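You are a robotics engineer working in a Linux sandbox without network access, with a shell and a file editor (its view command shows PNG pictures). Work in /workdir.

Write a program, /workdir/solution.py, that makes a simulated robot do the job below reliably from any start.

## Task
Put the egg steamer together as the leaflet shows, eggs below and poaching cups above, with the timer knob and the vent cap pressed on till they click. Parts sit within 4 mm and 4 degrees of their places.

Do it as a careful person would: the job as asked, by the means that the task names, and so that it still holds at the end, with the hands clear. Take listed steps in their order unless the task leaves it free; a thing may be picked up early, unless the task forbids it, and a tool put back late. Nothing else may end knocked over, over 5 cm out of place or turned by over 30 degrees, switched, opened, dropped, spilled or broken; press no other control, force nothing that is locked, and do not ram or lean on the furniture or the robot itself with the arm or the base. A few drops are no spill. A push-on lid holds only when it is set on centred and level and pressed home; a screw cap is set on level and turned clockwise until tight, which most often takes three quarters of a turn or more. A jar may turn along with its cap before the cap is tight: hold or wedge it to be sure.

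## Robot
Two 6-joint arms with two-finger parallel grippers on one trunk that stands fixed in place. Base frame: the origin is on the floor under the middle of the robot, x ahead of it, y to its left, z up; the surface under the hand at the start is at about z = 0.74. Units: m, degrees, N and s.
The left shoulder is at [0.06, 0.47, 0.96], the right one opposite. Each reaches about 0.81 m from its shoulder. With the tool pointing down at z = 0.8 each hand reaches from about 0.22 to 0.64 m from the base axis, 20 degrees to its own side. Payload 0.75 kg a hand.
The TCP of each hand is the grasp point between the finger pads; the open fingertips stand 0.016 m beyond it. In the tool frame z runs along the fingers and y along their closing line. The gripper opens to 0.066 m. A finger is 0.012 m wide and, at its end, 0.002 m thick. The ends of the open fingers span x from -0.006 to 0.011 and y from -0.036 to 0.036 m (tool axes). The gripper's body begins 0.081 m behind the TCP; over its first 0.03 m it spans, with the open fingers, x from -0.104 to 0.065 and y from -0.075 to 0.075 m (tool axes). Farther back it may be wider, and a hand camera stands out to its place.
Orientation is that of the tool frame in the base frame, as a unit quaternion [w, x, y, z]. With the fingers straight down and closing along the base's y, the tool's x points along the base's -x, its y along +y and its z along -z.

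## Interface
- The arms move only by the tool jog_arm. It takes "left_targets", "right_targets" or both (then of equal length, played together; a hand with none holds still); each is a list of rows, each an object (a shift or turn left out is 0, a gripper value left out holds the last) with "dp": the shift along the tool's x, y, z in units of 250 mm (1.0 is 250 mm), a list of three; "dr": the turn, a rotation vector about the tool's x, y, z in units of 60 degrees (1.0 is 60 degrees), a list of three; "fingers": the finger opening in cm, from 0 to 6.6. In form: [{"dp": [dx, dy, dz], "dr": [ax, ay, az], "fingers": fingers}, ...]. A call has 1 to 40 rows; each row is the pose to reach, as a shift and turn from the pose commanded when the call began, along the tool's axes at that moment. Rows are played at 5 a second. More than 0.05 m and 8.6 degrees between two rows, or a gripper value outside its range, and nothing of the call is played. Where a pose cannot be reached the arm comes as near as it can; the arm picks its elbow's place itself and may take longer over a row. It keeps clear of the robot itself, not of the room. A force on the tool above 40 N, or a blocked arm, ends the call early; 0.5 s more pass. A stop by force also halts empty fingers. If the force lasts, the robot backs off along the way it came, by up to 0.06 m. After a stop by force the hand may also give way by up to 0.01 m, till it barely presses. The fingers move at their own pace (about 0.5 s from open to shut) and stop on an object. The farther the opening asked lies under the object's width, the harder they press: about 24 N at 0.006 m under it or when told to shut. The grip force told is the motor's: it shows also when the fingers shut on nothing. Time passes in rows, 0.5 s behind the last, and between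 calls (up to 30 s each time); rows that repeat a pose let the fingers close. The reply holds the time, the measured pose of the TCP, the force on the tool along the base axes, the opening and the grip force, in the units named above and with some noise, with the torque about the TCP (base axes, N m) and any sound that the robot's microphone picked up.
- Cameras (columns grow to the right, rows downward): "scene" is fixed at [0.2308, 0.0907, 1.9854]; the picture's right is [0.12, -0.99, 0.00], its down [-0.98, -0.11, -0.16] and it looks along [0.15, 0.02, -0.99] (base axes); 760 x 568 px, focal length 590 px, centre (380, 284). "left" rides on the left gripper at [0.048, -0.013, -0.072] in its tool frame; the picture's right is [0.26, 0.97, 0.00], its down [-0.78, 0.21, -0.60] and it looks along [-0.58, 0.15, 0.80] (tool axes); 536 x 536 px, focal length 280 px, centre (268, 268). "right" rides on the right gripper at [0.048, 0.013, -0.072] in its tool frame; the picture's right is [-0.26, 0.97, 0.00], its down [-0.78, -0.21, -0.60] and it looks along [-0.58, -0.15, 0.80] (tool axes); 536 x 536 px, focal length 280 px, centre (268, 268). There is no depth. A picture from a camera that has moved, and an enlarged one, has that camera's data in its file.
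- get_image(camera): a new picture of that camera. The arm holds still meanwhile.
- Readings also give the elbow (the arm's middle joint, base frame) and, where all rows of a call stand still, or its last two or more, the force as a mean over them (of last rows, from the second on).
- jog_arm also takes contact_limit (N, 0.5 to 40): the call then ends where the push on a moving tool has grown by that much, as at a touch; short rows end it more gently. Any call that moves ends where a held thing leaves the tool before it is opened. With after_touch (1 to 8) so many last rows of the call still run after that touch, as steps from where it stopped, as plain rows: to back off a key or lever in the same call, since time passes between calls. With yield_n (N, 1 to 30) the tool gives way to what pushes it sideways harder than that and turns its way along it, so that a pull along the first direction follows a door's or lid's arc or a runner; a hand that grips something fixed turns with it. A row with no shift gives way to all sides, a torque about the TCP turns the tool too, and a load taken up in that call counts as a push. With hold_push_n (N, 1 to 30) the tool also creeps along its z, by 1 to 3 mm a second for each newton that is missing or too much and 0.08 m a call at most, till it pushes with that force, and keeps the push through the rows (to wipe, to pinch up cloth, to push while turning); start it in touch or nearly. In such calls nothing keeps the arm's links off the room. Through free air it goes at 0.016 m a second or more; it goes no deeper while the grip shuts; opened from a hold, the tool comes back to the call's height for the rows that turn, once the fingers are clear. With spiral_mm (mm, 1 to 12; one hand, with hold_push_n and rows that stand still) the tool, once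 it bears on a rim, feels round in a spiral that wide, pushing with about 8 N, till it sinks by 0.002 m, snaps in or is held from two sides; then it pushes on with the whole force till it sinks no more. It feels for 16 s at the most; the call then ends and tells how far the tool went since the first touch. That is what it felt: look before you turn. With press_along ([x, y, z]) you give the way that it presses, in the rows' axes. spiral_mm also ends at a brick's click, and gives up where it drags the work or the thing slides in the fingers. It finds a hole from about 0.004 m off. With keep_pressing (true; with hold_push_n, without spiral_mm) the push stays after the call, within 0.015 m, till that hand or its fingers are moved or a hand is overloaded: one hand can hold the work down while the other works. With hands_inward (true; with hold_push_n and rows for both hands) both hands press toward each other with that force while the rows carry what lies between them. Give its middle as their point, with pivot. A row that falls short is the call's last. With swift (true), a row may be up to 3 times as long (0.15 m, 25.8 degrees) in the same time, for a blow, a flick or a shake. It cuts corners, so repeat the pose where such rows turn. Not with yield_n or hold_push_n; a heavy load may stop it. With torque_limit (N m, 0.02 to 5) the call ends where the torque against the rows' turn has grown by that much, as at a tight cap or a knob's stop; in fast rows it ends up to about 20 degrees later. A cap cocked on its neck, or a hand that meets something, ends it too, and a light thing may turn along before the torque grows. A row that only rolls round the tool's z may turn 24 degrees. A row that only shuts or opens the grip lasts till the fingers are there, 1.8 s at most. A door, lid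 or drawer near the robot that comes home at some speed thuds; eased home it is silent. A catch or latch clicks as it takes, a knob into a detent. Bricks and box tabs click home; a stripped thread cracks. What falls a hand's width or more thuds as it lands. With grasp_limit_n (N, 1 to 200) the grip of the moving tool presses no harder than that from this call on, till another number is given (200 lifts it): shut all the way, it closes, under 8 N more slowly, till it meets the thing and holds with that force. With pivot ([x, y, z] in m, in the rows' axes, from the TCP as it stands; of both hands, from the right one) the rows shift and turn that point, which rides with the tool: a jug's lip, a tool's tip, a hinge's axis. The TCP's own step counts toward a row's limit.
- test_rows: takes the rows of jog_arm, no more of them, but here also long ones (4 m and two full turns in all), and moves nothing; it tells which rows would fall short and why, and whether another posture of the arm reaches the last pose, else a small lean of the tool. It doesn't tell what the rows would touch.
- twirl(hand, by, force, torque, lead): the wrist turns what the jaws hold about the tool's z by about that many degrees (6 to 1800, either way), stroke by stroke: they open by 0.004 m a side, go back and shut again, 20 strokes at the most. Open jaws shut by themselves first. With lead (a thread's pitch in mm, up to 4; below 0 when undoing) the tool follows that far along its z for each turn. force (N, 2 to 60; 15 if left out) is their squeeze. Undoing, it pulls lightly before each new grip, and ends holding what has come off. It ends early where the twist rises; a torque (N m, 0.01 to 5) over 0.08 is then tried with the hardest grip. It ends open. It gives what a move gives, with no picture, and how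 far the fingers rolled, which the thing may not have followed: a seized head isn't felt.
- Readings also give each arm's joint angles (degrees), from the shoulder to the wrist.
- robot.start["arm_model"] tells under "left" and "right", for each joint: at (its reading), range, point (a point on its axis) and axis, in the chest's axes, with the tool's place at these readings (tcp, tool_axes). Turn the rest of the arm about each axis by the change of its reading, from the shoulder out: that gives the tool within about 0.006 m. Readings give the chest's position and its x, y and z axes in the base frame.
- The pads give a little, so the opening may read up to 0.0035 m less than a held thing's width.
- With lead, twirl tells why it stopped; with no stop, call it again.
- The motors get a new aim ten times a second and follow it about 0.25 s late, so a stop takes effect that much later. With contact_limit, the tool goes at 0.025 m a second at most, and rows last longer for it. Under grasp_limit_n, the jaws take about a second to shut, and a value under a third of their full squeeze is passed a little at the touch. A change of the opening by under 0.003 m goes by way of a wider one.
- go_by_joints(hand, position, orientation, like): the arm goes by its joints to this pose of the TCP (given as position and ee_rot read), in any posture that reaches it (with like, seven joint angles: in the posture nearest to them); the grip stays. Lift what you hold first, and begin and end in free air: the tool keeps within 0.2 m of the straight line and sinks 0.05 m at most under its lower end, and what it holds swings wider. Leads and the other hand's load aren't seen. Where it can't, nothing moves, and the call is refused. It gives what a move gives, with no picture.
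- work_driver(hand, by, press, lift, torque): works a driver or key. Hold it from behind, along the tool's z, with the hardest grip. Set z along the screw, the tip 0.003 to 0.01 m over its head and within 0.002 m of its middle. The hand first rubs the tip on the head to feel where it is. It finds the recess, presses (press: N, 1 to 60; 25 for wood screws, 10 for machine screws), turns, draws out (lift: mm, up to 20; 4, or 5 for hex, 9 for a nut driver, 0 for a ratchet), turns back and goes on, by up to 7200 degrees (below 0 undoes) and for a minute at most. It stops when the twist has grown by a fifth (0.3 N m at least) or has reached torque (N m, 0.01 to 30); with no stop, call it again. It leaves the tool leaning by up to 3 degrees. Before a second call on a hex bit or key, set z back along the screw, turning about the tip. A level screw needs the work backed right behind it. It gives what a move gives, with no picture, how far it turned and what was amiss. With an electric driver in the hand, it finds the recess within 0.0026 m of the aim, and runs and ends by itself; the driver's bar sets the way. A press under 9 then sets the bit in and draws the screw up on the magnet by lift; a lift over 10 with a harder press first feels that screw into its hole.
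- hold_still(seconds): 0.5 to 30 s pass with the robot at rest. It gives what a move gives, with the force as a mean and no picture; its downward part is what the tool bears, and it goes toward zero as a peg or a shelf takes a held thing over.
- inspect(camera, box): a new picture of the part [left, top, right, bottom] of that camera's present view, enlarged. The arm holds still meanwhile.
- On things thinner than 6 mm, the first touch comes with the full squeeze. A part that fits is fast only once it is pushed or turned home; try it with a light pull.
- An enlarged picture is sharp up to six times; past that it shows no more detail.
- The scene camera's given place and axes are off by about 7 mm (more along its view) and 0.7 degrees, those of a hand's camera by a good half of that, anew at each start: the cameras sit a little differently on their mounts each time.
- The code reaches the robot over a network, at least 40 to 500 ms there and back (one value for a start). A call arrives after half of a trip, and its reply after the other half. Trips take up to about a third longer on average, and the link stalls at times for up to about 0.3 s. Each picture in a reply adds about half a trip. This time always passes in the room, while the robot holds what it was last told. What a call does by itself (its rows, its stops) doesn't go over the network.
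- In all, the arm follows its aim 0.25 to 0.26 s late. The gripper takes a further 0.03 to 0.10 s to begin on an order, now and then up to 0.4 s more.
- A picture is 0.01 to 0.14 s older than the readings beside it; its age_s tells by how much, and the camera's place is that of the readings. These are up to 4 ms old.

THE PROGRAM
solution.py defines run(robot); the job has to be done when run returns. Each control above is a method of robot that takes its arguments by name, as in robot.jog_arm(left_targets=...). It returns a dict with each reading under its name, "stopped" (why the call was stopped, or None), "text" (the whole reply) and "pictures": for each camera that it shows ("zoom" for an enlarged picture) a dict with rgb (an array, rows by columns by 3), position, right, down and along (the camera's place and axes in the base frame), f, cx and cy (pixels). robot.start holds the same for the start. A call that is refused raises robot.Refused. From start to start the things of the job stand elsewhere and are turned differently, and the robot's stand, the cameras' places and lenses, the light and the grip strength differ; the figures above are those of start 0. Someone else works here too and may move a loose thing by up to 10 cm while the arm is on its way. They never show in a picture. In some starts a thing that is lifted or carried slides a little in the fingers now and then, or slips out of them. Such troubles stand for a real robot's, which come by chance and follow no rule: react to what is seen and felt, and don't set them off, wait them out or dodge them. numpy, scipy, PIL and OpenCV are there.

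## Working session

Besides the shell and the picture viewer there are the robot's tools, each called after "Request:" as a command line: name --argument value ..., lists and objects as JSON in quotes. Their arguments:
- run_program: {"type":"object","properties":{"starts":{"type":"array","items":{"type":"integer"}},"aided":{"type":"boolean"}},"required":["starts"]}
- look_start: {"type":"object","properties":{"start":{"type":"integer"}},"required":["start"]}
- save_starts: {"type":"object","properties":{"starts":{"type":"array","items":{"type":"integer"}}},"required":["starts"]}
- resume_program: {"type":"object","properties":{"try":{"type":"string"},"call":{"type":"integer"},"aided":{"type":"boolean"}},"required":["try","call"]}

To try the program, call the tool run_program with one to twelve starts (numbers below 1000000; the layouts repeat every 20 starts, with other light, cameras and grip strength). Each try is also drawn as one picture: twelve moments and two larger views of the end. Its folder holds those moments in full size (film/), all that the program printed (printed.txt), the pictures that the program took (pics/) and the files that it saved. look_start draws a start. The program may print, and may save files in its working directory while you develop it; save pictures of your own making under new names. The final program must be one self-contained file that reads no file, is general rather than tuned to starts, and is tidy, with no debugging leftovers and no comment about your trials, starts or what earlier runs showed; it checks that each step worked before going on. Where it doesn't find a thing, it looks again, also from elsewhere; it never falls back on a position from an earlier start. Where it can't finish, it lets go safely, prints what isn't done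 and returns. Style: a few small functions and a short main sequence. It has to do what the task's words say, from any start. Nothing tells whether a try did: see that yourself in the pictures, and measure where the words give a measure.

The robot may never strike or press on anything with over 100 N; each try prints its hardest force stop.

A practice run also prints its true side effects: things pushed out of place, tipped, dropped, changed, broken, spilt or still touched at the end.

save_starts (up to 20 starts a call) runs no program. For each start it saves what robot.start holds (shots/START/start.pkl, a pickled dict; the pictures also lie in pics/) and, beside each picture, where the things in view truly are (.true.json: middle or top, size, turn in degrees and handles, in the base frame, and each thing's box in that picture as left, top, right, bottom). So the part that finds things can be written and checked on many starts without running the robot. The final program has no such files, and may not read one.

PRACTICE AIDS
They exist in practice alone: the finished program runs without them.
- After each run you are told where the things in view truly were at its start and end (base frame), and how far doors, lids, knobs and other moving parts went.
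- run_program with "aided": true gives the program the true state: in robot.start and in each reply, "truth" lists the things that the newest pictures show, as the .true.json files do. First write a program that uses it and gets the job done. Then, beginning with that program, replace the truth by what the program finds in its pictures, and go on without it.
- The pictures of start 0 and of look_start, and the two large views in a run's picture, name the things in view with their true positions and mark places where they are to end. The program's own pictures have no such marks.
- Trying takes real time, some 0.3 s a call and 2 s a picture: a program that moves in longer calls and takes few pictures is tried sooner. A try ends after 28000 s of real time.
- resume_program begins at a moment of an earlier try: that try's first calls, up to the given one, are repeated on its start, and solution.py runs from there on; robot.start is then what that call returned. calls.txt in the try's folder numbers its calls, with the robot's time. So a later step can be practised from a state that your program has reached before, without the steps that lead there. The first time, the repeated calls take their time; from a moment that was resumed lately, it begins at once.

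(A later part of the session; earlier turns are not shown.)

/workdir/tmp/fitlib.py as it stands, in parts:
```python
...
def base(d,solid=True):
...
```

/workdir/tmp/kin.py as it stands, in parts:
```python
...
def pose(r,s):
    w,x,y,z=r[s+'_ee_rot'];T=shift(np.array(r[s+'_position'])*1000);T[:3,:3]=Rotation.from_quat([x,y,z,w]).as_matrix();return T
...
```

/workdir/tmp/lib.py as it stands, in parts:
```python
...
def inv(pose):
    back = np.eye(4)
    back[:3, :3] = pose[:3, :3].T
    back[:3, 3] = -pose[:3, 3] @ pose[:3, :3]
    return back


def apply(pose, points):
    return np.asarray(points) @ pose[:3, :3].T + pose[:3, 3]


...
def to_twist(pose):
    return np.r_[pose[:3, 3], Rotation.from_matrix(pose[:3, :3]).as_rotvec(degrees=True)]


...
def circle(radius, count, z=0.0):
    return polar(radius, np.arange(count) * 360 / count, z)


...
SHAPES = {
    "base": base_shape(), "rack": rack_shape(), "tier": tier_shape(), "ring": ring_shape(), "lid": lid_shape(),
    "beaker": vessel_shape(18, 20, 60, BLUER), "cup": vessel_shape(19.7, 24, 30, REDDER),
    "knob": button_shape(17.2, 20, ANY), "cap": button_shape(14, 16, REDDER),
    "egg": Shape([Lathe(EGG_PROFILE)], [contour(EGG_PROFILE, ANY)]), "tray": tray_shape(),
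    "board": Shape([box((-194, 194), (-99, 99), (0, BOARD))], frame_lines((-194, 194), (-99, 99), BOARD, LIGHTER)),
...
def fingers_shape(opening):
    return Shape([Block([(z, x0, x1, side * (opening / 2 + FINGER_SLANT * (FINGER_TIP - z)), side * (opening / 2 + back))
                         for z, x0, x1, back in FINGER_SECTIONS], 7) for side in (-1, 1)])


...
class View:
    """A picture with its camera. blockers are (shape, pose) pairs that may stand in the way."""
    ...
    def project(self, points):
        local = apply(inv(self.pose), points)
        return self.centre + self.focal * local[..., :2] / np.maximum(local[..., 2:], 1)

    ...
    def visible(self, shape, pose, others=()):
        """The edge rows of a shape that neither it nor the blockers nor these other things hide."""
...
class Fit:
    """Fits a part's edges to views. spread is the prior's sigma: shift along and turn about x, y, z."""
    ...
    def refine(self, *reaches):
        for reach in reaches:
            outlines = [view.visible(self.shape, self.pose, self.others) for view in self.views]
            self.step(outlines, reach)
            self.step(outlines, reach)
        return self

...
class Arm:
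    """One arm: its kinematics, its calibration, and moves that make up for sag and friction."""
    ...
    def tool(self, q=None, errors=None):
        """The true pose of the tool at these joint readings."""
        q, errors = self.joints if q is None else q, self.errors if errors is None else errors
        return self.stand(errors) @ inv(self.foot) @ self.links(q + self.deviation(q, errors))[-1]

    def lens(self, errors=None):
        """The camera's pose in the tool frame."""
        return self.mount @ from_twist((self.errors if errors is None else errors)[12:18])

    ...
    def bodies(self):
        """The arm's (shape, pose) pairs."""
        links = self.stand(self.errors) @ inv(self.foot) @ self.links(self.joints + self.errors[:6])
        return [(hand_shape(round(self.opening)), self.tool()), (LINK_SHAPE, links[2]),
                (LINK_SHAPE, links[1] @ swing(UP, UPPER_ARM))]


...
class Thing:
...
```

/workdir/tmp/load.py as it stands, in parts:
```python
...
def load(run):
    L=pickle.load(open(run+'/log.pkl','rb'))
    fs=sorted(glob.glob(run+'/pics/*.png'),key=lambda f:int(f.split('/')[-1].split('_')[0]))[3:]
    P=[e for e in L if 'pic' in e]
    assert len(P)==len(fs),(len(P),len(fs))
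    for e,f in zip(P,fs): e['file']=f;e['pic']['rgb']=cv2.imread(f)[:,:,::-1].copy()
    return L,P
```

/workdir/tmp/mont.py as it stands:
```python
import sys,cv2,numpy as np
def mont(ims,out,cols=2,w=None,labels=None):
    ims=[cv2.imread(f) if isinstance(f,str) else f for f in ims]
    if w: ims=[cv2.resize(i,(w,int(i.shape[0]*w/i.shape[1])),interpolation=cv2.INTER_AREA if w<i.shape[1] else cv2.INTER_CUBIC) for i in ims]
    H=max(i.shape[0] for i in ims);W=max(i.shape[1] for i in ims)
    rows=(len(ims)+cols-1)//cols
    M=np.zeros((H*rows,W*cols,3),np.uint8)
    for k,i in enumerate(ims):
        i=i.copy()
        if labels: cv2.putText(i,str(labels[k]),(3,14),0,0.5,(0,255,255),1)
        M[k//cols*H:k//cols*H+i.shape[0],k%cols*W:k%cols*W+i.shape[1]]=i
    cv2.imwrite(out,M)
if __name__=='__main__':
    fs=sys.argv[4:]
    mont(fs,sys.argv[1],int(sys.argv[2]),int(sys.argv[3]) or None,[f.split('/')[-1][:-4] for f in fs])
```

Request:
run_program --starts '[20,21,22,23,24,25,26,27,28,29,30,31]' --aided true

```text
start 20: the program ran to its end; ended at 157 s after 106 calls; force stops 0; side effects: none; picture: runs/010_start20/film.png
truly, at the start (base frame, m): steamer base middle [0.621, 0.115, 0.772], turned -94.0 degrees; egg rack middle [0.356, 0.384, 0.781], turned -88.0 degrees; brown egg middle [0.474, 0.181, 0.767], turned -81.0 degrees; brown egg middle [0.422, 0.189, 0.781], turned -90.0 degrees; brown egg middle [0.507, 0.099, 0.76], turned 64.0 degrees; brown egg middle [0.559, -0.09, 0.76], turned 134.0 degrees; brown egg middle [0.481, -0.13, 0.76], turned 13.0 degrees; steam ring middle [0.606, 0.51, 0.78], turned 96.0 degrees; poaching tier middle [0.394, -0.291, 0.778], turned -84.0 degrees; poaching cup middle [0.339,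 0.269, 0.765], turned -2.0 degrees; poaching cup middle [0.354, 0.177, 0.765], turned -90.0 degrees; poaching cup middle [0.354, 0.099, 0.765], turned -90.0 degrees; poaching cup middle [0.304, 0.028, 0.76], turned 140.0 degrees; domed lid middle [0.618, -0.376, 0.796], turned -102.0 degrees; water beaker middle [0.505, -0.038, 0.758], turned -70.0 degrees; vent cap middle [0.586, -0.129, 0.748], turned 77.0 degrees
truly, at the end (base frame, m): steamer base middle [0.621, 0.115, 0.772], turned -94.0 degrees; egg rack middle [0.356, 0.384, 0.781], turned -88.0 degrees; brown egg middle [0.474, 0.181, 0.767], turned -81.0 degrees; brown egg middle [0.422, 0.189, 0.781], turned -90.0 degrees; brown egg middle [0.507, 0.099, 0.76], turned 64.0 degrees; brown egg middle [0.559, -0.09, 0.76], turned 134.0 degrees; brown egg middle [0.481, -0.13, 0.76], turned 13.0 degrees; steam ring middle [0.606, 0.51, 0.78], turned 96.0 degrees; poaching tier middle [0.394, -0.291, 0.778], turned -84.0 degrees; poaching cup middle [0.339, 0.269, 0.765], turned -2.0 degrees; poaching cup middle [0.354, 0.177, 0.765], turned -90.0 degrees; poaching cup middle [0.354, 0.099, 0.765], turned -90.0 degrees; poaching cup middle [0.304, 0.028, 0.76], turned 140.0 degrees; domed lid middle [0.618, -0.376, 0.796], turned -102.0 degrees; water beaker middle [0.505, -0.038, 0.758], turned -70.0 degrees; vent cap middle [0.586, -0.129, 0.748], turned 77.0 degrees

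start 21: the program ran to its end; ended at 165 s after 109 calls; force stops 0; side effects: none; picture: runs/010_start21/film.png
truly, at the start (base frame, m): steamer base middle [0.581, 0.043, 0.772], turned -90.0 degrees; egg rack middle [0.369, 0.467, 0.779], turned -112.0 degrees; brown egg middle [0.611, 0.287, 0.76], turned 44.0 degrees; brown egg middle [0.422, 0.189, 0.781], turned -90.0 degrees; brown egg middle [0.325, 0.18, 0.778], turned -41.0 degrees; brown egg middle [0.519, 0.207, 0.76], turned -85.0 degrees; brown egg middle [0.449, -0.077, 0.778], turned 105.0 degrees; steam ring middle [0.602, 0.43, 0.78], turned -8.0 degrees; poaching tier middle [0.417, -0.28, 0.778], turned -90.0 degrees; poaching cup middle [0.29, 0.261, 0.761], turned 106.0 degrees; poaching cup middle [0.532, 0.289, 0.755], turned 151.0 degrees; poaching cup middle [0.354, 0.099, 0.765], turned -90.0 degrees; poaching cup middle [0.354, 0.021, 0.765], turned -90.0 degrees; domed lid middle [0.613, -0.28, 0.796], turned -90.0 degrees; water beaker middle [0.354, -0.052, 0.78], turned -90.0 degrees; vent cap middle [0.387, -0.144, 0.758], turned 158.0 degrees
truly, at the end (base frame, m): steamer base middle [0.581, 0.043, 0.772], turned -90.0 degrees; egg rack middle [0.369, 0.467, 0.779], turned -112.0 degrees; brown egg middle [0.611, 0.287, 0.76], turned 44.0 degrees; brown egg middle [0.422, 0.189, 0.781], turned -90.0 degrees; brown egg middle [0.325, 0.18, 0.778], turned -41.0 degrees; brown egg middle [0.519, 0.207, 0.76], turned -85.0 degrees; brown egg middle [0.449, -0.077, 0.778], turned 105.0 degrees; steam ring middle [0.602, 0.43, 0.78], turned -8.0 degrees; poaching tier middle [0.417, -0.28, 0.778], turned -90.0 degrees; poaching cup middle [0.29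, 0.261, 0.761], turned 106.0 degrees; poaching cup middle [0.532, 0.289, 0.755], turned 151.0 degrees; poaching cup middle [0.354, 0.099, 0.765], turned -90.0 degrees; poaching cup middle [0.354, 0.021, 0.765], turned -90.0 degrees; domed lid middle [0.613, -0.28, 0.796], turned -90.0 degrees; water beaker middle [0.354, -0.052, 0.78], turned -90.0 degrees; vent cap middle [0.387, -0.144, 0.758], turned 158.0 degrees

start 22: the program ran to its end; ended at 157 s after 107 calls; force stops 0; side effects: none; picture: runs/010_start22/film.png
truly, at the start (base frame, m): steamer base middle [0.53, -0.005, 0.772], turned -90.0 degrees; egg rack middle [0.338, 0.428, 0.781], turned -23.0 degrees; brown egg middle [0.424, 0.187, 0.766], turned 116.0 degrees; brown egg middle [0.298, -0.029, 0.778], turned 157.0 degrees; brown egg middle [0.327, -0.185, 0.778], turned -169.0 degrees; brown egg middle [0.433, 0.283, 0.778], turned 170.0 degrees; brown egg middle [0.406, -0.235, 0.76], turned -180.0 degrees; steam ring middle [0.557, 0.458, 0.78], turned -99.0 degrees; poaching tier middle [0.357, -0.361, 0.778], turned -90.0 degrees; poaching cup middle [0.611, 0.305, 0.765], turned -39.0 degrees; poaching cup middle [0.328, 0.253, 0.765], turned -142.0 degrees; poaching cup middle [0.304, 0.049, 0.765], turned -90.0 degrees; poaching cup middle [0.552, 0.179, 0.755], turned -25.0 degrees; domed lid middle [0.558, -0.407, 0.796], turned 96.0 degrees; water beaker middle [0.273, -0.113, 0.78], turned 35.0 degrees; vent cap middle [0.578, -0.172, 0.748], turned -162.0 degrees
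truly, at the end (base frame, m): steamer base middle [0.53, -0.005, 0.772], turned -90.0 degrees; egg rack middle [0.338, 0.428, 0.781], turned -23.0 degrees; brown egg middle [0.424, 0.187, 0.766], turned 116.0 degrees; brown egg middle [0.298, -0.029, 0.778], turned 157.0 degrees; brown egg middle [0.327, -0.185, 0.778], turned -169.0 degrees; brown egg middle [0.433, 0.283, 0.778], turned 170.0 degrees; brown egg middle [0.406, -0.235, 0.76], turned -180.0 degrees; steam ring middle [0.557, 0.458, 0.78], turned -99.0 degrees; poaching tier middle [0.357, -0.361, 0.778], turned -90.0 degrees; poaching cup middle [0.611, 0.305, 0.765], turned -39.0 degrees; poaching cup middle [0.328, 0.253, 0.765], turned -142.0 degrees; poaching cup middle [0.304, 0.049, 0.765], turned -90.0 degrees; poaching cup middle [0.552, 0.179, 0.755], turned -25.0 degrees; domed lid middle [0.558, -0.407, 0.796], turned 96.0 degrees; water beaker middle [0.273, -0.113, 0.78], turned 35.0 degrees; vent cap middle [0.578, -0.172, 0.748], turned -162.0 degrees

start 23: the program ran to its end; ended at 167 s after 107 calls; force stops 0; side effects: none; picture: runs/010_start23/film.png
truly, at the start (base frame, m): steamer base middle [0.58, 0.095, 0.772], turned -90.0 degrees; egg rack middle [0.394, 0.533, 0.781], turned -89.0 degrees; brown egg middle [0.609, 0.286, 0.76], turned 92.0 degrees; brown egg middle [0.494, 0.31, 0.76], turned 167.0 degrees; brown egg middle [0.422, 0.173, 0.781], turned -90.0 degrees; brown egg middle [0.422, 0.107, 0.781], turned -90.0 degrees; brown egg middle [0.394, -0.044, 0.77], turned 177.0 degrees; steam ring middle [0.638, 0.485, 0.78], turned 172.0 degrees; poaching tier middle [0.417, -0.23, 0.778], turned -90.0 degrees; poaching cup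 middle [0.573, 0.252, 0.755], turned -90.0 degrees; poaching cup middle [0.364, 0.402, 0.765], turned 34.0 degrees; poaching cup middle [0.449, -0.098, 0.765], turned 16.0 degrees; poaching cup middle [0.308, 0.002, 0.761], turned 92.0 degrees; domed lid middle [0.613, -0.23, 0.796], turned -90.0 degrees; water beaker middle [0.302, 0.158, 0.77], turned -166.0 degrees; vent cap middle [0.58, -0.075, 0.748], turned 142.0 degrees
truly, at the end (base frame, m): steamer base middle [0.58, 0.095, 0.772], turned -90.0 degrees; egg rack middle [0.394, 0.533, 0.781], turned -89.0 degrees; brown egg middle [0.609, 0.286, 0.76], turned 92.0 degrees; brown egg middle [0.494, 0.31, 0.76], turned 167.0 degrees; brown egg middle [0.422, 0.173, 0.781], turned -90.0 degrees; brown egg middle [0.422, 0.107, 0.781], turned -90.0 degrees; brown egg middle [0.394, -0.044, 0.77], turned 177.0 degrees; steam ring middle [0.638, 0.485, 0.78], turned 172.0 degrees; poaching tier middle [0.417, -0.23, 0.778], turned -90.0 degrees; poaching cup middle [0.573, 0.252, 0.755], turned -90.0 degrees; poaching cup middle [0.364, 0.402, 0.765], turned 34.0 degrees; poaching cup middle [0.449, -0.098, 0.765], turned 16.0 degrees; poaching cup middle [0.308, 0.002, 0.761], turned 92.0 degrees; domed lid middle [0.613, -0.23, 0.796], turned -90.0 degrees; water beaker middle [0.302, 0.158, 0.77], turned -166.0 degrees; vent cap middle [0.58, -0.075, 0.748], turned 142.0 degrees

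start 24: the program ran to its end; ended at 151 s after 106 calls; force stops 0; side effects: none; picture: runs/010_start24/film.png
truly, at the start (base frame, m): steamer base middle [0.573, -0.056, 0.772], turned -88.0 degrees; egg rack middle [0.375, 0.385, 0.781], turned 23.0 degrees; brown egg middle [0.37, 0.226, 0.778], turned -13.0 degrees; brown egg middle [0.579, 0.181, 0.768], turned -88.0 degrees; brown egg middle [0.642, 0.157, 0.76], turned 24.0 degrees; brown egg middle [0.422, -0.043, 0.781], turned -90.0 degrees; brown egg middle [0.422, -0.109, 0.781], turned -90.0 degrees; steam ring middle [0.599, 0.393, 0.78], turned 77.0 degrees; poaching tier middle [0.4, -0.448, 0.778], turned -162.0 degrees; poaching cup middle [0.306, 0.057, 0.761], turned -7.0 degrees; poaching cup middle [0.473, 0.201, 0.76], turned 88.0 degrees; poaching cup middle [0.478, -0.236, 0.755], turned -137.0 degrees; poaching cup middle [0.354, -0.079, 0.765], turned -90.0 degrees; domed lid middle [0.613, -0.38, 0.796], turned -90.0 degrees; water beaker middle [0.348, -0.167, 0.78], turned 143.0 degrees; vent cap middle [0.584, -0.236, 0.748], turned -170.0 degrees
truly, at the end (base frame, m): steamer base middle [0.573, -0.056, 0.772], turned -88.0 degrees; egg rack middle [0.375, 0.385, 0.781], turned 23.0 degrees; brown egg middle [0.37, 0.226, 0.778], turned -13.0 degrees; brown egg middle [0.579, 0.181, 0.768], turned -88.0 degrees; brown egg middle [0.642, 0.157, 0.76], turned 24.0 degrees; brown egg middle [0.422, -0.043, 0.781], turned -90.0 degrees; brown egg middle [0.422, -0.109, 0.781], turned -90.0 degrees; steam ring middle [0.599, 0.393, 0.78], turned 77.0 degrees; poaching tier middle [0.4, -0.448, 0.778], turned -162.0 degrees; poaching cup middle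 [0.306, 0.057, 0.761], turned -7.0 degrees; poaching cup middle [0.473, 0.201, 0.76], turned 88.0 degrees; poaching cup middle [0.478, -0.236, 0.755], turned -137.0 degrees; poaching cup middle [0.354, -0.079, 0.765], turned -90.0 degrees; domed lid middle [0.613, -0.38, 0.796], turned -90.0 degrees; water beaker middle [0.348, -0.167, 0.78], turned 143.0 degrees; vent cap middle [0.584, -0.236, 0.748], turned -170.0 degrees

start 25: the program ran to its end; ended at 161 s after 109 calls; force stops 0; side effects: none; picture: runs/010_start25/film.png
truly, at the start (base frame, m): steamer base middle [0.58, 0.045, 0.772], turned -90.0 degrees; egg rack middle [0.395, 0.437, 0.781], turned 5.0 degrees; brown egg middle [0.46, 0.293, 0.761], turned 73.0 degrees; brown egg middle [0.642, 0.255, 0.76], turned -100.0 degrees; brown egg middle [0.405, 0.125, 0.781], turned -89.0 degrees; brown egg middle [0.627, -0.155, 0.76], turned -159.0 degrees; brown egg middle [0.408, -0.007, 0.781], turned -89.0 degrees; steam ring middle [0.613, 0.42, 0.78], turned -90.0 degrees; poaching tier middle [0.417, -0.28, 0.778], turned -90.0 degrees; poaching cup middle [0.36, 0.309, 0.764], turned 41.0 degrees; poaching cup middle [0.336, 0.178, 0.765], turned -89.0 degrees; poaching cup middle [0.338, 0.1, 0.765], turned -89.0 degrees; poaching cup middle [0.32, 0.014, 0.765], turned 34.0 degrees; domed lid middle [0.613, -0.28, 0.796], turned -90.0 degrees; water beaker middle [0.311, -0.056, 0.78], turned 10.0 degrees; vent cap middle [0.518, -0.137, 0.748], turned -48.0 degrees
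truly, at the end (base frame, m): steamer base middle [0.58, 0.045, 0.772], turned -90.0 degrees; egg rack middle [0.395, 0.437, 0.781], turned 5.0 degrees; brown egg middle [0.46, 0.293, 0.761], turned 73.0 degrees; brown egg middle [0.642, 0.255, 0.76], turned -100.0 degrees; brown egg middle [0.405, 0.125, 0.781], turned -89.0 degrees; brown egg middle [0.627, -0.155, 0.76], turned -159.0 degrees; brown egg middle [0.408, -0.007, 0.781], turned -89.0 degrees; steam ring middle [0.613, 0.42, 0.78], turned -90.0 degrees; poaching tier middle [0.417, -0.28, 0.778], turned -90.0 degrees; poaching cup middle [0.36, 0.309, 0.764], turned 41.0 degrees; poaching cup middle [0.336, 0.178, 0.765], turned -89.0 degrees; poaching cup middle [0.338, 0.1, 0.765], turned -89.0 degrees; poaching cup middle [0.32, 0.014, 0.765], turned 34.0 degrees; domed lid middle [0.613, -0.28, 0.796], turned -90.0 degrees; water beaker middle [0.311, -0.056, 0.78], turned 10.0 degrees; vent cap middle [0.518, -0.137, 0.748], turned -48.0 degrees

start 26: the program ran to its end; ended at 195 s after 108 calls; force stops 0; side effects: none; picture: runs/010_start26/film.png
truly, at the start (base frame, m): steamer base middle [0.606, -0.142, 0.772], turned -176.0 degrees; egg rack middle [0.416, 0.252, 0.781], turned -18.0 degrees; brown egg middle [0.683, 0.055, 0.768], turned -149.0 degrees; brown egg middle [0.582, -0.329, 0.76], turned 166.0 degrees; brown egg middle [0.37, -0.311, 0.77], turned 61.0 degrees; brown egg middle [0.422, -0.143, 0.781], turned -90.0 degrees; brown egg middle [0.486, -0.284, 0.76], turned -142.0 degrees; steam ring middle [0.639, 0.247, 0.78], turned 9.0 degrees; poaching tier middle [0.393, -0.573, 0.778], turned -75.0 degrees; poaching cup middle [0.312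, 0.096, 0.762], turned -92.0 degrees; poaching cup middle [0.499, 0.064, 0.755], turned 43.0 degrees; poaching cup middle [0.342, -0.047, 0.765], turned 39.0 degrees; poaching cup middle [0.302, -0.165, 0.76], turned -167.0 degrees; domed lid middle [0.623, -0.51, 0.796], turned -88.0 degrees; water beaker middle [0.336, -0.242, 0.78], turned -157.0 degrees; vent cap middle [0.662, -0.363, 0.748], turned -109.0 degrees
truly, at the end (base frame, m): steamer base middle [0.606, -0.142, 0.772], turned -176.0 degrees; egg rack middle [0.416, 0.252, 0.781], turned -18.0 degrees; brown egg middle [0.683, 0.055, 0.768], turned -149.0 degrees; brown egg middle [0.582, -0.329, 0.76], turned 166.0 degrees; brown egg middle [0.37, -0.311, 0.77], turned 61.0 degrees; brown egg middle [0.422, -0.143, 0.781], turned -90.0 degrees; brown egg middle [0.486, -0.284, 0.76], turned -142.0 degrees; steam ring middle [0.639, 0.247, 0.78], turned 9.0 degrees; poaching tier middle [0.393, -0.573, 0.778], turned -75.0 degrees; poaching cup middle [0.312, 0.096, 0.762], turned -92.0 degrees; poaching cup middle [0.499, 0.064, 0.755], turned 43.0 degrees; poaching cup middle [0.342, -0.047, 0.765], turned 39.0 degrees; poaching cup middle [0.302, -0.165, 0.76], turned -167.0 degrees; domed lid middle [0.623, -0.51, 0.796], turned -88.0 degrees; water beaker middle [0.336, -0.242, 0.78], turned -157.0 degrees; vent cap middle [0.662, -0.363, 0.748], turned -109.0 degrees

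start 27: the program ran to its end; ended at 150 s after 107 calls; force stops 0; side effects: none; picture: runs/010_start27/film.png
truly, at the start (base frame, m): steamer base middle [0.58, -0.055, 0.772], turned -90.0 degrees; egg rack middle [0.392, 0.418, 0.778], turned -4.0 degrees; brown egg middle [0.554, 0.122, 0.76], turned -77.0 degrees; brown egg middle [0.408, -0.2, 0.77], turned 77.0 degrees; brown egg middle [0.453, 0.266, 0.778], turned 38.0 degrees; brown egg middle [0.422, -0.043, 0.781], turned -90.0 degrees; brown egg middle [0.624, -0.277, 0.761], turned 10.0 degrees; steam ring middle [0.613, 0.32, 0.78], turned -90.0 degrees; poaching tier middle [0.424, -0.42, 0.778], turned -95.0 degrees; poaching cup middle [0.49, 0.151, 0.755], turned 159.0 degrees; poaching cup middle [0.323, 0.246, 0.765], turned 108.0 degrees; poaching cup middle [0.344, 0.145, 0.765], turned -119.0 degrees; poaching cup middle [0.351, 0.012, 0.765], turned -11.0 degrees; domed lid middle [0.641, -0.474, 0.795], turned 175.0 degrees; water beaker middle [0.383, -0.245, 0.78], turned -101.0 degrees; vent cap middle [0.499, -0.225, 0.748], turned -42.0 degrees
truly, at the end (base frame, m): steamer base middle [0.58, -0.055, 0.772], turned -90.0 degrees; egg rack middle [0.392, 0.418, 0.778], turned -4.0 degrees; brown egg middle [0.554, 0.122, 0.76], turned -77.0 degrees; brown egg middle [0.408, -0.2, 0.77], turned 77.0 degrees; brown egg middle [0.453, 0.266, 0.778], turned 38.0 degrees; brown egg middle [0.422, -0.043, 0.781], turned -90.0 degrees; brown egg middle [0.624, -0.277, 0.761], turned 10.0 degrees; steam ring middle [0.613, 0.32, 0.78], turned -90.0 degrees; poaching tier middle [0.424, -0.42, 0.778], turned -95.0 degrees; poaching cup middle [0.49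, 0.151, 0.755], turned 159.0 degrees; poaching cup middle [0.323, 0.246, 0.765], turned 108.0 degrees; poaching cup middle [0.344, 0.145, 0.765], turned -119.0 degrees; poaching cup middle [0.351, 0.012, 0.765], turned -11.0 degrees; domed lid middle [0.641, -0.474, 0.795], turned 175.0 degrees; water beaker middle [0.383, -0.245, 0.78], turned -101.0 degrees; vent cap middle [0.499, -0.225, 0.748], turned -42.0 degrees

start 28: the program ran to its end; ended at 168 s after 108 calls; force stops 0; side effects: none; picture: runs/010_start28/film.png
truly, at the start (base frame, m): steamer base middle [0.58, 0.045, 0.772], turned -90.0 degrees; egg rack middle [0.389, 0.504, 0.778], turned 156.0 degrees; brown egg middle [0.48, 0.3, 0.76], turned 161.0 degrees; brown egg middle [0.422, 0.189, 0.781], turned -90.0 degrees; brown egg middle [0.422, 0.123, 0.781], turned -90.0 degrees; brown egg middle [0.648, 0.281, 0.76], turned 25.0 degrees; brown egg middle [0.352, -0.212, 0.778], turned -71.0 degrees; steam ring middle [0.595, 0.428, 0.78], turned 175.0 degrees; poaching tier middle [0.359, -0.352, 0.778], turned -86.0 degrees; poaching cup middle [0.37, 0.303, 0.765], turned -153.0 degrees; poaching cup middle [0.354, 0.177, 0.765], turned -90.0 degrees; poaching cup middle [0.354, 0.099, 0.765], turned -90.0 degrees; poaching cup middle [0.309, 0.034, 0.761], turned 168.0 degrees; domed lid middle [0.556, -0.31, 0.796], turned 2.0 degrees; water beaker middle [0.53, -0.14, 0.77], turned -133.0 degrees; vent cap middle [0.309, -0.066, 0.753], turned 152.0 degrees
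truly, at the end (base frame, m): steamer base middle [0.58, 0.045, 0.772], turned -90.0 degrees; egg rack middle [0.389, 0.504, 0.778], turned 156.0 degrees; brown egg middle [0.48, 0.3, 0.76], turned 161.0 degrees; brown egg middle [0.422, 0.189, 0.781], turned -90.0 degrees; brown egg middle [0.422, 0.123, 0.781], turned -90.0 degrees; brown egg middle [0.648, 0.281, 0.76], turned 25.0 degrees; brown egg middle [0.352, -0.212, 0.778], turned -71.0 degrees; steam ring middle [0.595, 0.428, 0.78], turned 175.0 degrees; poaching tier middle [0.359, -0.352, 0.778], turned -86.0 degrees; poaching cup middle [0.37, 0.303, 0.765], turned -153.0 degrees; poaching cup middle [0.354, 0.177, 0.765], turned -90.0 degrees; poaching cup middle [0.354, 0.099, 0.765], turned -90.0 degrees; poaching cup middle [0.309, 0.034, 0.761], turned 168.0 degrees; domed lid middle [0.556, -0.31, 0.796], turned 2.0 degrees; water beaker middle [0.53, -0.14, 0.77], turned -133.0 degrees; vent cap middle [0.309, -0.066, 0.753], turned 152.0 degrees

start 29: the program ran to its end; ended at 176 s after 108 calls; force stops 0; side effects: none; picture: runs/010_start29/film.png
truly, at the start (base frame, m): steamer base middle [0.58, -0.055, 0.772], turned -90.0 degrees; egg rack middle [0.385, 0.312, 0.781], turned 65.0 degrees; brown egg middle [0.643, 0.194, 0.76], turned -158.0 degrees; brown egg middle [0.416, 0.077, 0.781], turned -88.0 degrees; brown egg middle [0.419, 0.011, 0.781], turned -88.0 degrees; brown egg middle [0.638, 0.139, 0.76], turned -161.0 degrees; brown egg middle [0.562, 0.181, 0.768], turned -169.0 degrees; steam ring middle [0.613, 0.32, 0.78], turned -90.0 degrees; poaching tier middle [0.419, -0.406, 0.778], turned -91.0 degrees; poaching cup middle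 [0.325, 0.068, 0.765], turned 92.0 degrees; poaching cup middle [0.526, 0.114, 0.755], turned 92.0 degrees; poaching cup middle [0.434, -0.22, 0.765], turned -17.0 degrees; poaching cup middle [0.355, -0.094, 0.765], turned -88.0 degrees; domed lid middle [0.63, -0.426, 0.796], turned 99.0 degrees; water beaker middle [0.318, 0.145, 0.78], turned 160.0 degrees; vent cap middle [0.607, -0.225, 0.748], turned -106.0 degrees
truly, at the end (base frame, m): steamer base middle [0.58, -0.055, 0.772], turned -90.0 degrees; egg rack middle [0.385, 0.312, 0.781], turned 65.0 degrees; brown egg middle [0.643, 0.194, 0.76], turned -158.0 degrees; brown egg middle [0.416, 0.077, 0.781], turned -88.0 degrees; brown egg middle [0.419, 0.011, 0.781], turned -88.0 degrees; brown egg middle [0.638, 0.139, 0.76], turned -161.0 degrees; brown egg middle [0.562, 0.181, 0.768], turned -169.0 degrees; steam ring middle [0.613, 0.32, 0.78], turned -90.0 degrees; poaching tier middle [0.419, -0.406, 0.778], turned -91.0 degrees; poaching cup middle [0.325, 0.068, 0.765], turned 92.0 degrees; poaching cup middle [0.526, 0.114, 0.755], turned 92.0 degrees; poaching cup middle [0.434, -0.22, 0.765], turned -17.0 degrees; poaching cup middle [0.355, -0.094, 0.765], turned -88.0 degrees; domed lid middle [0.63, -0.426, 0.796], turned 99.0 degrees; water beaker middle [0.318, 0.145, 0.78], turned 160.0 degrees; vent cap middle [0.607, -0.225, 0.748], turned -106.0 degrees

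start 30: the program ran to its end; ended at 162 s after 107 calls; force stops 0; side effects: none; picture: runs/010_start30/film.png
truly, at the start (base frame, m): steamer base middle [0.513, -0.008, 0.772], turned -90.0 degrees; egg rack middle [0.341, 0.357, 0.781], turned 20.0 degrees; brown egg middle [0.56, 0.17, 0.768], turned -156.0 degrees; brown egg middle [0.425, 0.162, 0.765], turned -40.0 degrees; brown egg middle [0.659, 0.039, 0.768], turned 174.0 degrees; brown egg middle [0.372, 0.007, 0.781], turned -90.0 degrees; brown egg middle [0.314, -0.219, 0.77], turned 16.0 degrees; steam ring middle [0.58, 0.311, 0.78], turned 6.0 degrees; poaching tier middle [0.367, -0.33, 0.778], turned -90.0 degrees; poaching cup middle [0.304, 0.205, 0.765], turned -90.0 degrees; poaching cup middle [0.304, 0.127, 0.765], turned -90.0 degrees; poaching cup middle [0.278, 0.034, 0.765], turned 112.0 degrees; poaching cup middle [0.261, -0.046, 0.762], turned -61.0 degrees; domed lid middle [0.563, -0.33, 0.796], turned -90.0 degrees; water beaker middle [0.376, -0.12, 0.78], turned 175.0 degrees; vent cap middle [0.521, -0.212, 0.748], turned 7.0 degrees
truly, at the end (base frame, m): steamer base middle [0.513, -0.008, 0.772], turned -90.0 degrees; egg rack middle [0.341, 0.357, 0.781], turned 20.0 degrees; brown egg middle [0.56, 0.17, 0.768], turned -156.0 degrees; brown egg middle [0.425, 0.162, 0.765], turned -40.0 degrees; brown egg middle [0.659, 0.039, 0.768], turned 174.0 degrees; brown egg middle [0.372, 0.007, 0.781], turned -90.0 degrees; brown egg middle [0.314, -0.219, 0.77], turned 16.0 degrees; steam ring middle [0.58, 0.311, 0.78], turned 6.0 degrees; poaching tier middle [0.367, -0.33, 0.778], turned -90.0 degrees; poaching cup middle [0.304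, 0.205, 0.765], turned -90.0 degrees; poaching cup middle [0.304, 0.127, 0.765], turned -90.0 degrees; poaching cup middle [0.278, 0.034, 0.765], turned 112.0 degrees; poaching cup middle [0.261, -0.046, 0.762], turned -61.0 degrees; domed lid middle [0.563, -0.33, 0.796], turned -90.0 degrees; water beaker middle [0.376, -0.12, 0.78], turned 175.0 degrees; vent cap middle [0.521, -0.212, 0.748], turned 7.0 degrees

start 31: the program ran to its end; ended at 165 s after 106 calls; force stops 0; side effects: none; picture: runs/010_start31/film.png
truly, at the start (base frame, m): steamer base middle [0.575, -0.054, 0.772], turned -87.0 degrees; egg rack middle [0.369, 0.335, 0.781], turned 10.0 degrees; brown egg middle [0.659, 0.262, 0.77], turned 178.0 degrees; brown egg middle [0.506, 0.112, 0.76], turned -119.0 degrees; brown egg middle [0.643, 0.195, 0.76], turned 111.0 degrees; brown egg middle [0.565, 0.162, 0.76], turned -165.0 degrees; brown egg middle [0.422, -0.109, 0.781], turned -90.0 degrees; steam ring middle [0.608, 0.418, 0.78], turned 79.0 degrees; poaching tier middle [0.415, -0.415, 0.778], turned -92.0 degrees; poaching cup middle [0.305, 0.152, 0.76], turned 14.0 degrees; poaching cup middle [0.327, 0.077, 0.765], turned -21.0 degrees; poaching cup middle [0.305, -0.034, 0.76], turned -32.0 degrees; poaching cup middle [0.433, -0.242, 0.765], turned 159.0 degrees; domed lid middle [0.617, -0.455, 0.796], turned -174.0 degrees; water beaker middle [0.328, -0.16, 0.78], turned -101.0 degrees; vent cap middle [0.688, -0.247, 0.748], turned -33.0 degrees
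truly, at the end (base frame, m): steamer base middle [0.575, -0.054, 0.772], turned -87.0 degrees; egg rack middle [0.369, 0.335, 0.781], turned 10.0 degrees; brown egg middle [0.659, 0.262, 0.77], turned 178.0 degrees; brown egg middle [0.506, 0.112, 0.76], turned -119.0 degrees; brown egg middle [0.643, 0.195, 0.76], turned 111.0 degrees; brown egg middle [0.565, 0.162, 0.76], turned -165.0 degrees; brown egg middle [0.422, -0.109, 0.781], turned -90.0 degrees; steam ring middle [0.608, 0.418, 0.78], turned 79.0 degrees; poaching tier middle [0.415, -0.415, 0.778], turned -92.0 degrees; poaching cup middle [0.305, 0.152, 0.76], turned 14.0 degrees; poaching cup middle [0.327, 0.077, 0.765], turned -21.0 degrees; poaching cup middle [0.305, -0.034, 0.76], turned -32.0 degrees; poaching cup middle [0.433, -0.242, 0.765], turned 159.0 degrees; domed lid middle [0.617, -0.455, 0.796], turned -174.0 degrees; water beaker middle [0.328, -0.16, 0.78], turned -101.0 degrees; vent cap middle [0.688, -0.247, 0.748], turned -33.0 degrees
```

```bash
cd /workdir && for s in 20 21 22 23 24 25 26 27 28 29 30 31; do echo "$s $(grep -h '^base' runs/010_start$s/out.txt | cut -c1-9) $(grep -h -B1 -E '^(left|right|SETB)' runs/010_start$s/out.txt | grep -v -E '^(left|right|--)' | tr -s ' ' | tr '\n' ' ')"; done; grep -E '^(left|right|base|park)' runs/010_start20/out.txt; du -sh runs/010_start20
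```

```text
20 base 0.73  [7.7 0.8 0.8 0.4 1.1 1.1 0.9 0.8 0.7 0.8 0.7 0.7] 0.1 72.3  [0.8 0.7 0.4 1. 1.4 0.6 0.8 0.8 0.7 0.6 1. 1. ] 0.1 148.5 
21 base 0.74  [0.3 0.4 0.4 0.3 0.8 0.3 0.3 0.6 0.6 0.5 0.3 0.2] 0.1 75.4  [0.9 1.2 0.3 0.3 1. 0.6 1.3 0.4 1. 0.4 0.5 1. ] 0.1 154.6 
22 base 0.75  [0.9 0.5 0.6 0.7 1.2 0.8 0.6 0.7 0.7 1.3 1. 0.8] 0.1 75.3  [0.5 0.3 0.3 0.4 0.6 0.2 0.3 0.2 0.3 0.3 0.2 0.6] 0.1 148.1 
23 base 0.75  [0.4 0.6 0.4 0.4 0.2 0.4 0.4 0.6 0.7 0.2 0.4 0.3] 0.1 79.4  [0.7 0.7 0.3 0.6 0.8 0.5 0.6 1. 0.4 0.7 0.4 0.8] 0.1 153.1 
24 base 0.73  [0.4 0.5 0.5 0.4 0.7 0.4 0.6 0.6 0.9 0.2 0.3 0.4] 0.1 74.6  [26.2 0.2 0.4 0.4 0.5 0.7 0.6 0.5 0.5 0.3 0.6 0.5] 0.1 144.2 
25 base 0.75  [0.4 0.3 0.3 0.7 1.3 0.2 0.5 0.4 0.3 0.6 0.5 0.4] 0.1 75.6  [15.4 10.2 1.8 12.4 0.8 1.5 0.7 5.6 8.2 4.3 6.8] 0.1 154.0 SETBACK the right hand's camera does not see the base where it should 
26 base 0.74  [0.7 1. 1.6 0.5 0.7 0.7 0.7 1.2 0.6 0.6 0.8 0.6] 0.1 92.5  [1.1 3.3 0.6 0.3 0.8 1.1 0.5 0.5 1.1 0.9 1.5 1.6] 0.1 170.1 
27 base 0.72  [0.9 0.3 0.5 0.4 0.9 1.2 0.9 0.2 0.5 0.7 0.5 0.3] 0.1 75.0  [0.5 0.4 0.4 1.6 0.4 0.3 0.2 0.4 0.4 0.5 0.6 0.5] 0.1 144.7 
28 base 0.73  [0.6 0.7 0.4 0.7 0.6 0.8 0.5 0.7 0.5 0.4 0.3 0.5] 0.1 76.8  [0.5 0.5 0.3 0.6 0.5 2.4 0.7 0.8 0.3 0.3 0.4 0.7] 0.1 154.7 
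29 base 0.77  [1.6 1.6 1.4 0.7 0.8 1.4 0.9 3.2 0.9 0.8 0.6 0.9] 0.1 78.1  [0.9 0.6 0.3 0.3 0.9 0.2 0.8 0.4 0.4 1.3 0.4 0.6] 0.1 165.5 
30 base 0.75  [0.5 0.8 1.6 0.7 1. 1.1 0.8 0.5 1. 0.6 0.7 0.5] 0.1 78.3  [0.5 1.1 0.4 0.2 0.3 1.2 0.2 1.2 0.6 0.3 0.4 0.7] 0.1 152.0 
31 base 0.73  [0.8 0.6 0.6 0.7 0.6 1.2 0.7 0.8 1. 0.6 0.6 0.6] 0.1 79.2  [0.9 0.4 0.5 0.4 0.2 0.3 0.3 0.2 0.6 0.4 0.7 0.6] 0.2 151.6 
parked 11.1
base 0.7337965789561784 [  0.03 -17.    14.5   -0.25   0.13  -1.36] [12.    3.53  0.   -0.    0.   -1.36]
left [-1.74 -0.37 -0.28  2.47  2.15 -2.6  14.46 -4.73 -0.13  0.23  0.39 -0.   -2.18  1.65  6.58  0.14 -0.08 -0.12  0.01  0.02  0.15  0.04] 72.3
right [-1.08  0.15  0.48  0.4   1.04  0.98 -2.94 -3.13  0.45  0.05 -0.25 -0.    5.15  2.74  4.66  0.04  0.01 -0.04  0.   -0.01 -0.1  -0.1 ] 148.5
42M	runs/010_start20
```

```bash
cd /workdir
cat > tmp/data.py <<'EOF'
import pickle,sys,time,glob,os
os.system('cat /workdir/dev/[a-w]_*.py > /workdir/tmp/lib.py') if not os.environ.get('NOCAT') else 0
from lib import *
import lib
from mont import mont
np.set_printoptions(precision=1,suppress=True,linewidth=200)
KIND={'steamer base':'base','egg rack':'rack','brown egg':'egg','steam ring':'ring','poaching tier':'tier','poaching cup':'cup','domed lid':'lid','water beaker':'beaker','vent cap':'cap'}
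HALF={'rack':31,'egg':28.5,'ring':30,'tier':28,'cup':15,'lid':46.5,'beaker':30,'cap':8,'knob':10}
class Data:
    def __init__(s,n):
        run=sorted(glob.glob(f'/workdir/runs/01[01]_start{n}'))[0];L=pickle.load(open(run+'/log.pkl','rb'));s.end=L[-1];s.P=L[:-1];s.start=s.end['start']
        fs=sorted(glob.glob(run+'/pics/*.png'),key=lambda f:int(f.split('/')[-1].split('_')[0]))[3:];assert len(fs)==len(s.P)
        for e,f in zip(s.P,fs): e['file']=f
        s.arms=[Arm(s,x) for x in('left','right')];s.G=s.end['gauge'];s.base=Thing('base',s.end['base'])
        s.truth=[dict(t,kind=KIND[t['name']],c=apply(s.G,np.array(t['centre'])*1000)) for t in s.tag('whole2')[0]['truth'] if t['name'] in KIND]
    def tag(s,t): return [e for e in s.P if e['tag']==t]
    def view(s,e):
        v=View(dict(e['pic'],rgb=cv2.imread(e['file'])[:,:,::-1]))
        for a,q,er,o in zip(s.arms,e['q'],s.P[-1]['errors'],e['opening']):
            a.joints,a.errors,a.opening=q,er,o
            if a.side==e['cam']: v.pose=a.tool()@a.lens();v.blockers.append((fingers_shape(round(o)),a.tool()))
            else: v.blockers+=a.bodies()
        if e['cam']=='scene': v.pose=s.end['scene']
        return v
def draw(v,items,gain=1):
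    im=np.uint8(np.clip((v.rgb-8)*gain,0,255))[:,:,::-1].copy()
    for kind,pose,*o in items:
        rows=v.visible(SHAPES[kind],pose,*o)
        for p in v.project(apply(pose,rows[:,:3])): cv2.circle(im,tuple(np.int32(p*16)),12,(0,255,0),-1,cv2.LINE_AA,4)
    return im
EOF
cat > tmp/c1.py <<'EOF'
from data import *
ims=[];lab=[]
for n in(20,24,25):
    d=Data(n)
    for e in d.tag(''):
        if 'seen' not in e: print(n,e['cam'],'none');ims.append(draw(d.view(e),[]));lab.append(n);continue
        v=d.view(e);f=Fit('base',v.pose@e['seen'],[v],[9]*6).refine(2)
        if n==25 and e['cam']=='right' or f.score<.55: print(n,e['cam'],round(f.score,2),to_twist(inv(d.base.pose)@e['pose']@e['seen']))
        if f.score<.5: ims.append(draw(v,[('base',f.pose)]));lab.append(n)
print(d.P[-1]['errors'])
mont(ims,'/workdir/tmp/a.png',4,380,lab)
EOF
rm -f tmp/a.png; python3 tmp/c1.py
```

```text
20 left 0.47 [-1.5  2.8  7.7  2.8 -2.8 -0.2]
20 right 0.54 [ 0.5 -3.3 -4.3  0.  -0.4  0.3]
20 right 0.54 [-3.2 -2.5 -0.7 -0.1  0.   0. ]
24 right 0.53 [ 7.   9.1 -0.5  2.4 -3.1  0.4]
25 right 0.54 [13.9 -3.6  1.7 -2.8  2.3  1.5]
25 right none
25 right 0.52 [  0.3 -25.7 -24.6  -6.3  -2.5   2.6]
25 right 0.55 [-0.7  2.   0.8  0.5  0.8 -1.5]
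25 right 0.55 [-7.8 -1.7 -1.8 -0.5 -0.   1. ]
25 right 0.57 [ 1.   1.4  0.1 -0.2 -0.3 -1.2]
25 right 0.62 [-0.  -0.8  0.5 -0.7 -0.1 -0.8]
25 right 0.58 [ 0.8  0.2  0.1 -0.3  0.1 -0.6]
25 right 0.58 [-0.7  0.2  0.7 -0.   0.1 -0.8]
25 right 0.59 [-0.5  0.2  0.4  0.1  0.1 -1. ]
25 right 0.63 [ 0.6 -0.6 -0.8 -0.1 -0.1  0.6]
25 right 0.54 [ 0.2 -2.5 -0.4 -0.2 -0.1 -0.8]
[array([-0.3,  0. ,  0. ,  1.8,  0.3, -0.7, -3.2,  2.2,  0.3,  0.1, -0.1, -0. ,  0.6, -2.6,  1.3, -0.8,  0.3,  0.2,  0. ,  0. ,  0. ,  0. ]), array([ -4.3,   0.2,  -0.2,  -1.5,  -0.2,  -4.9, -47.8,  53.4,  -0.5,  -0.2,  -0.1,  -0. ,  -1.6,  -2.2,   4. ,  -0.2,   0.1,  -0. ,   0. ,  -0. ,  -0. ,   0. ])]
```

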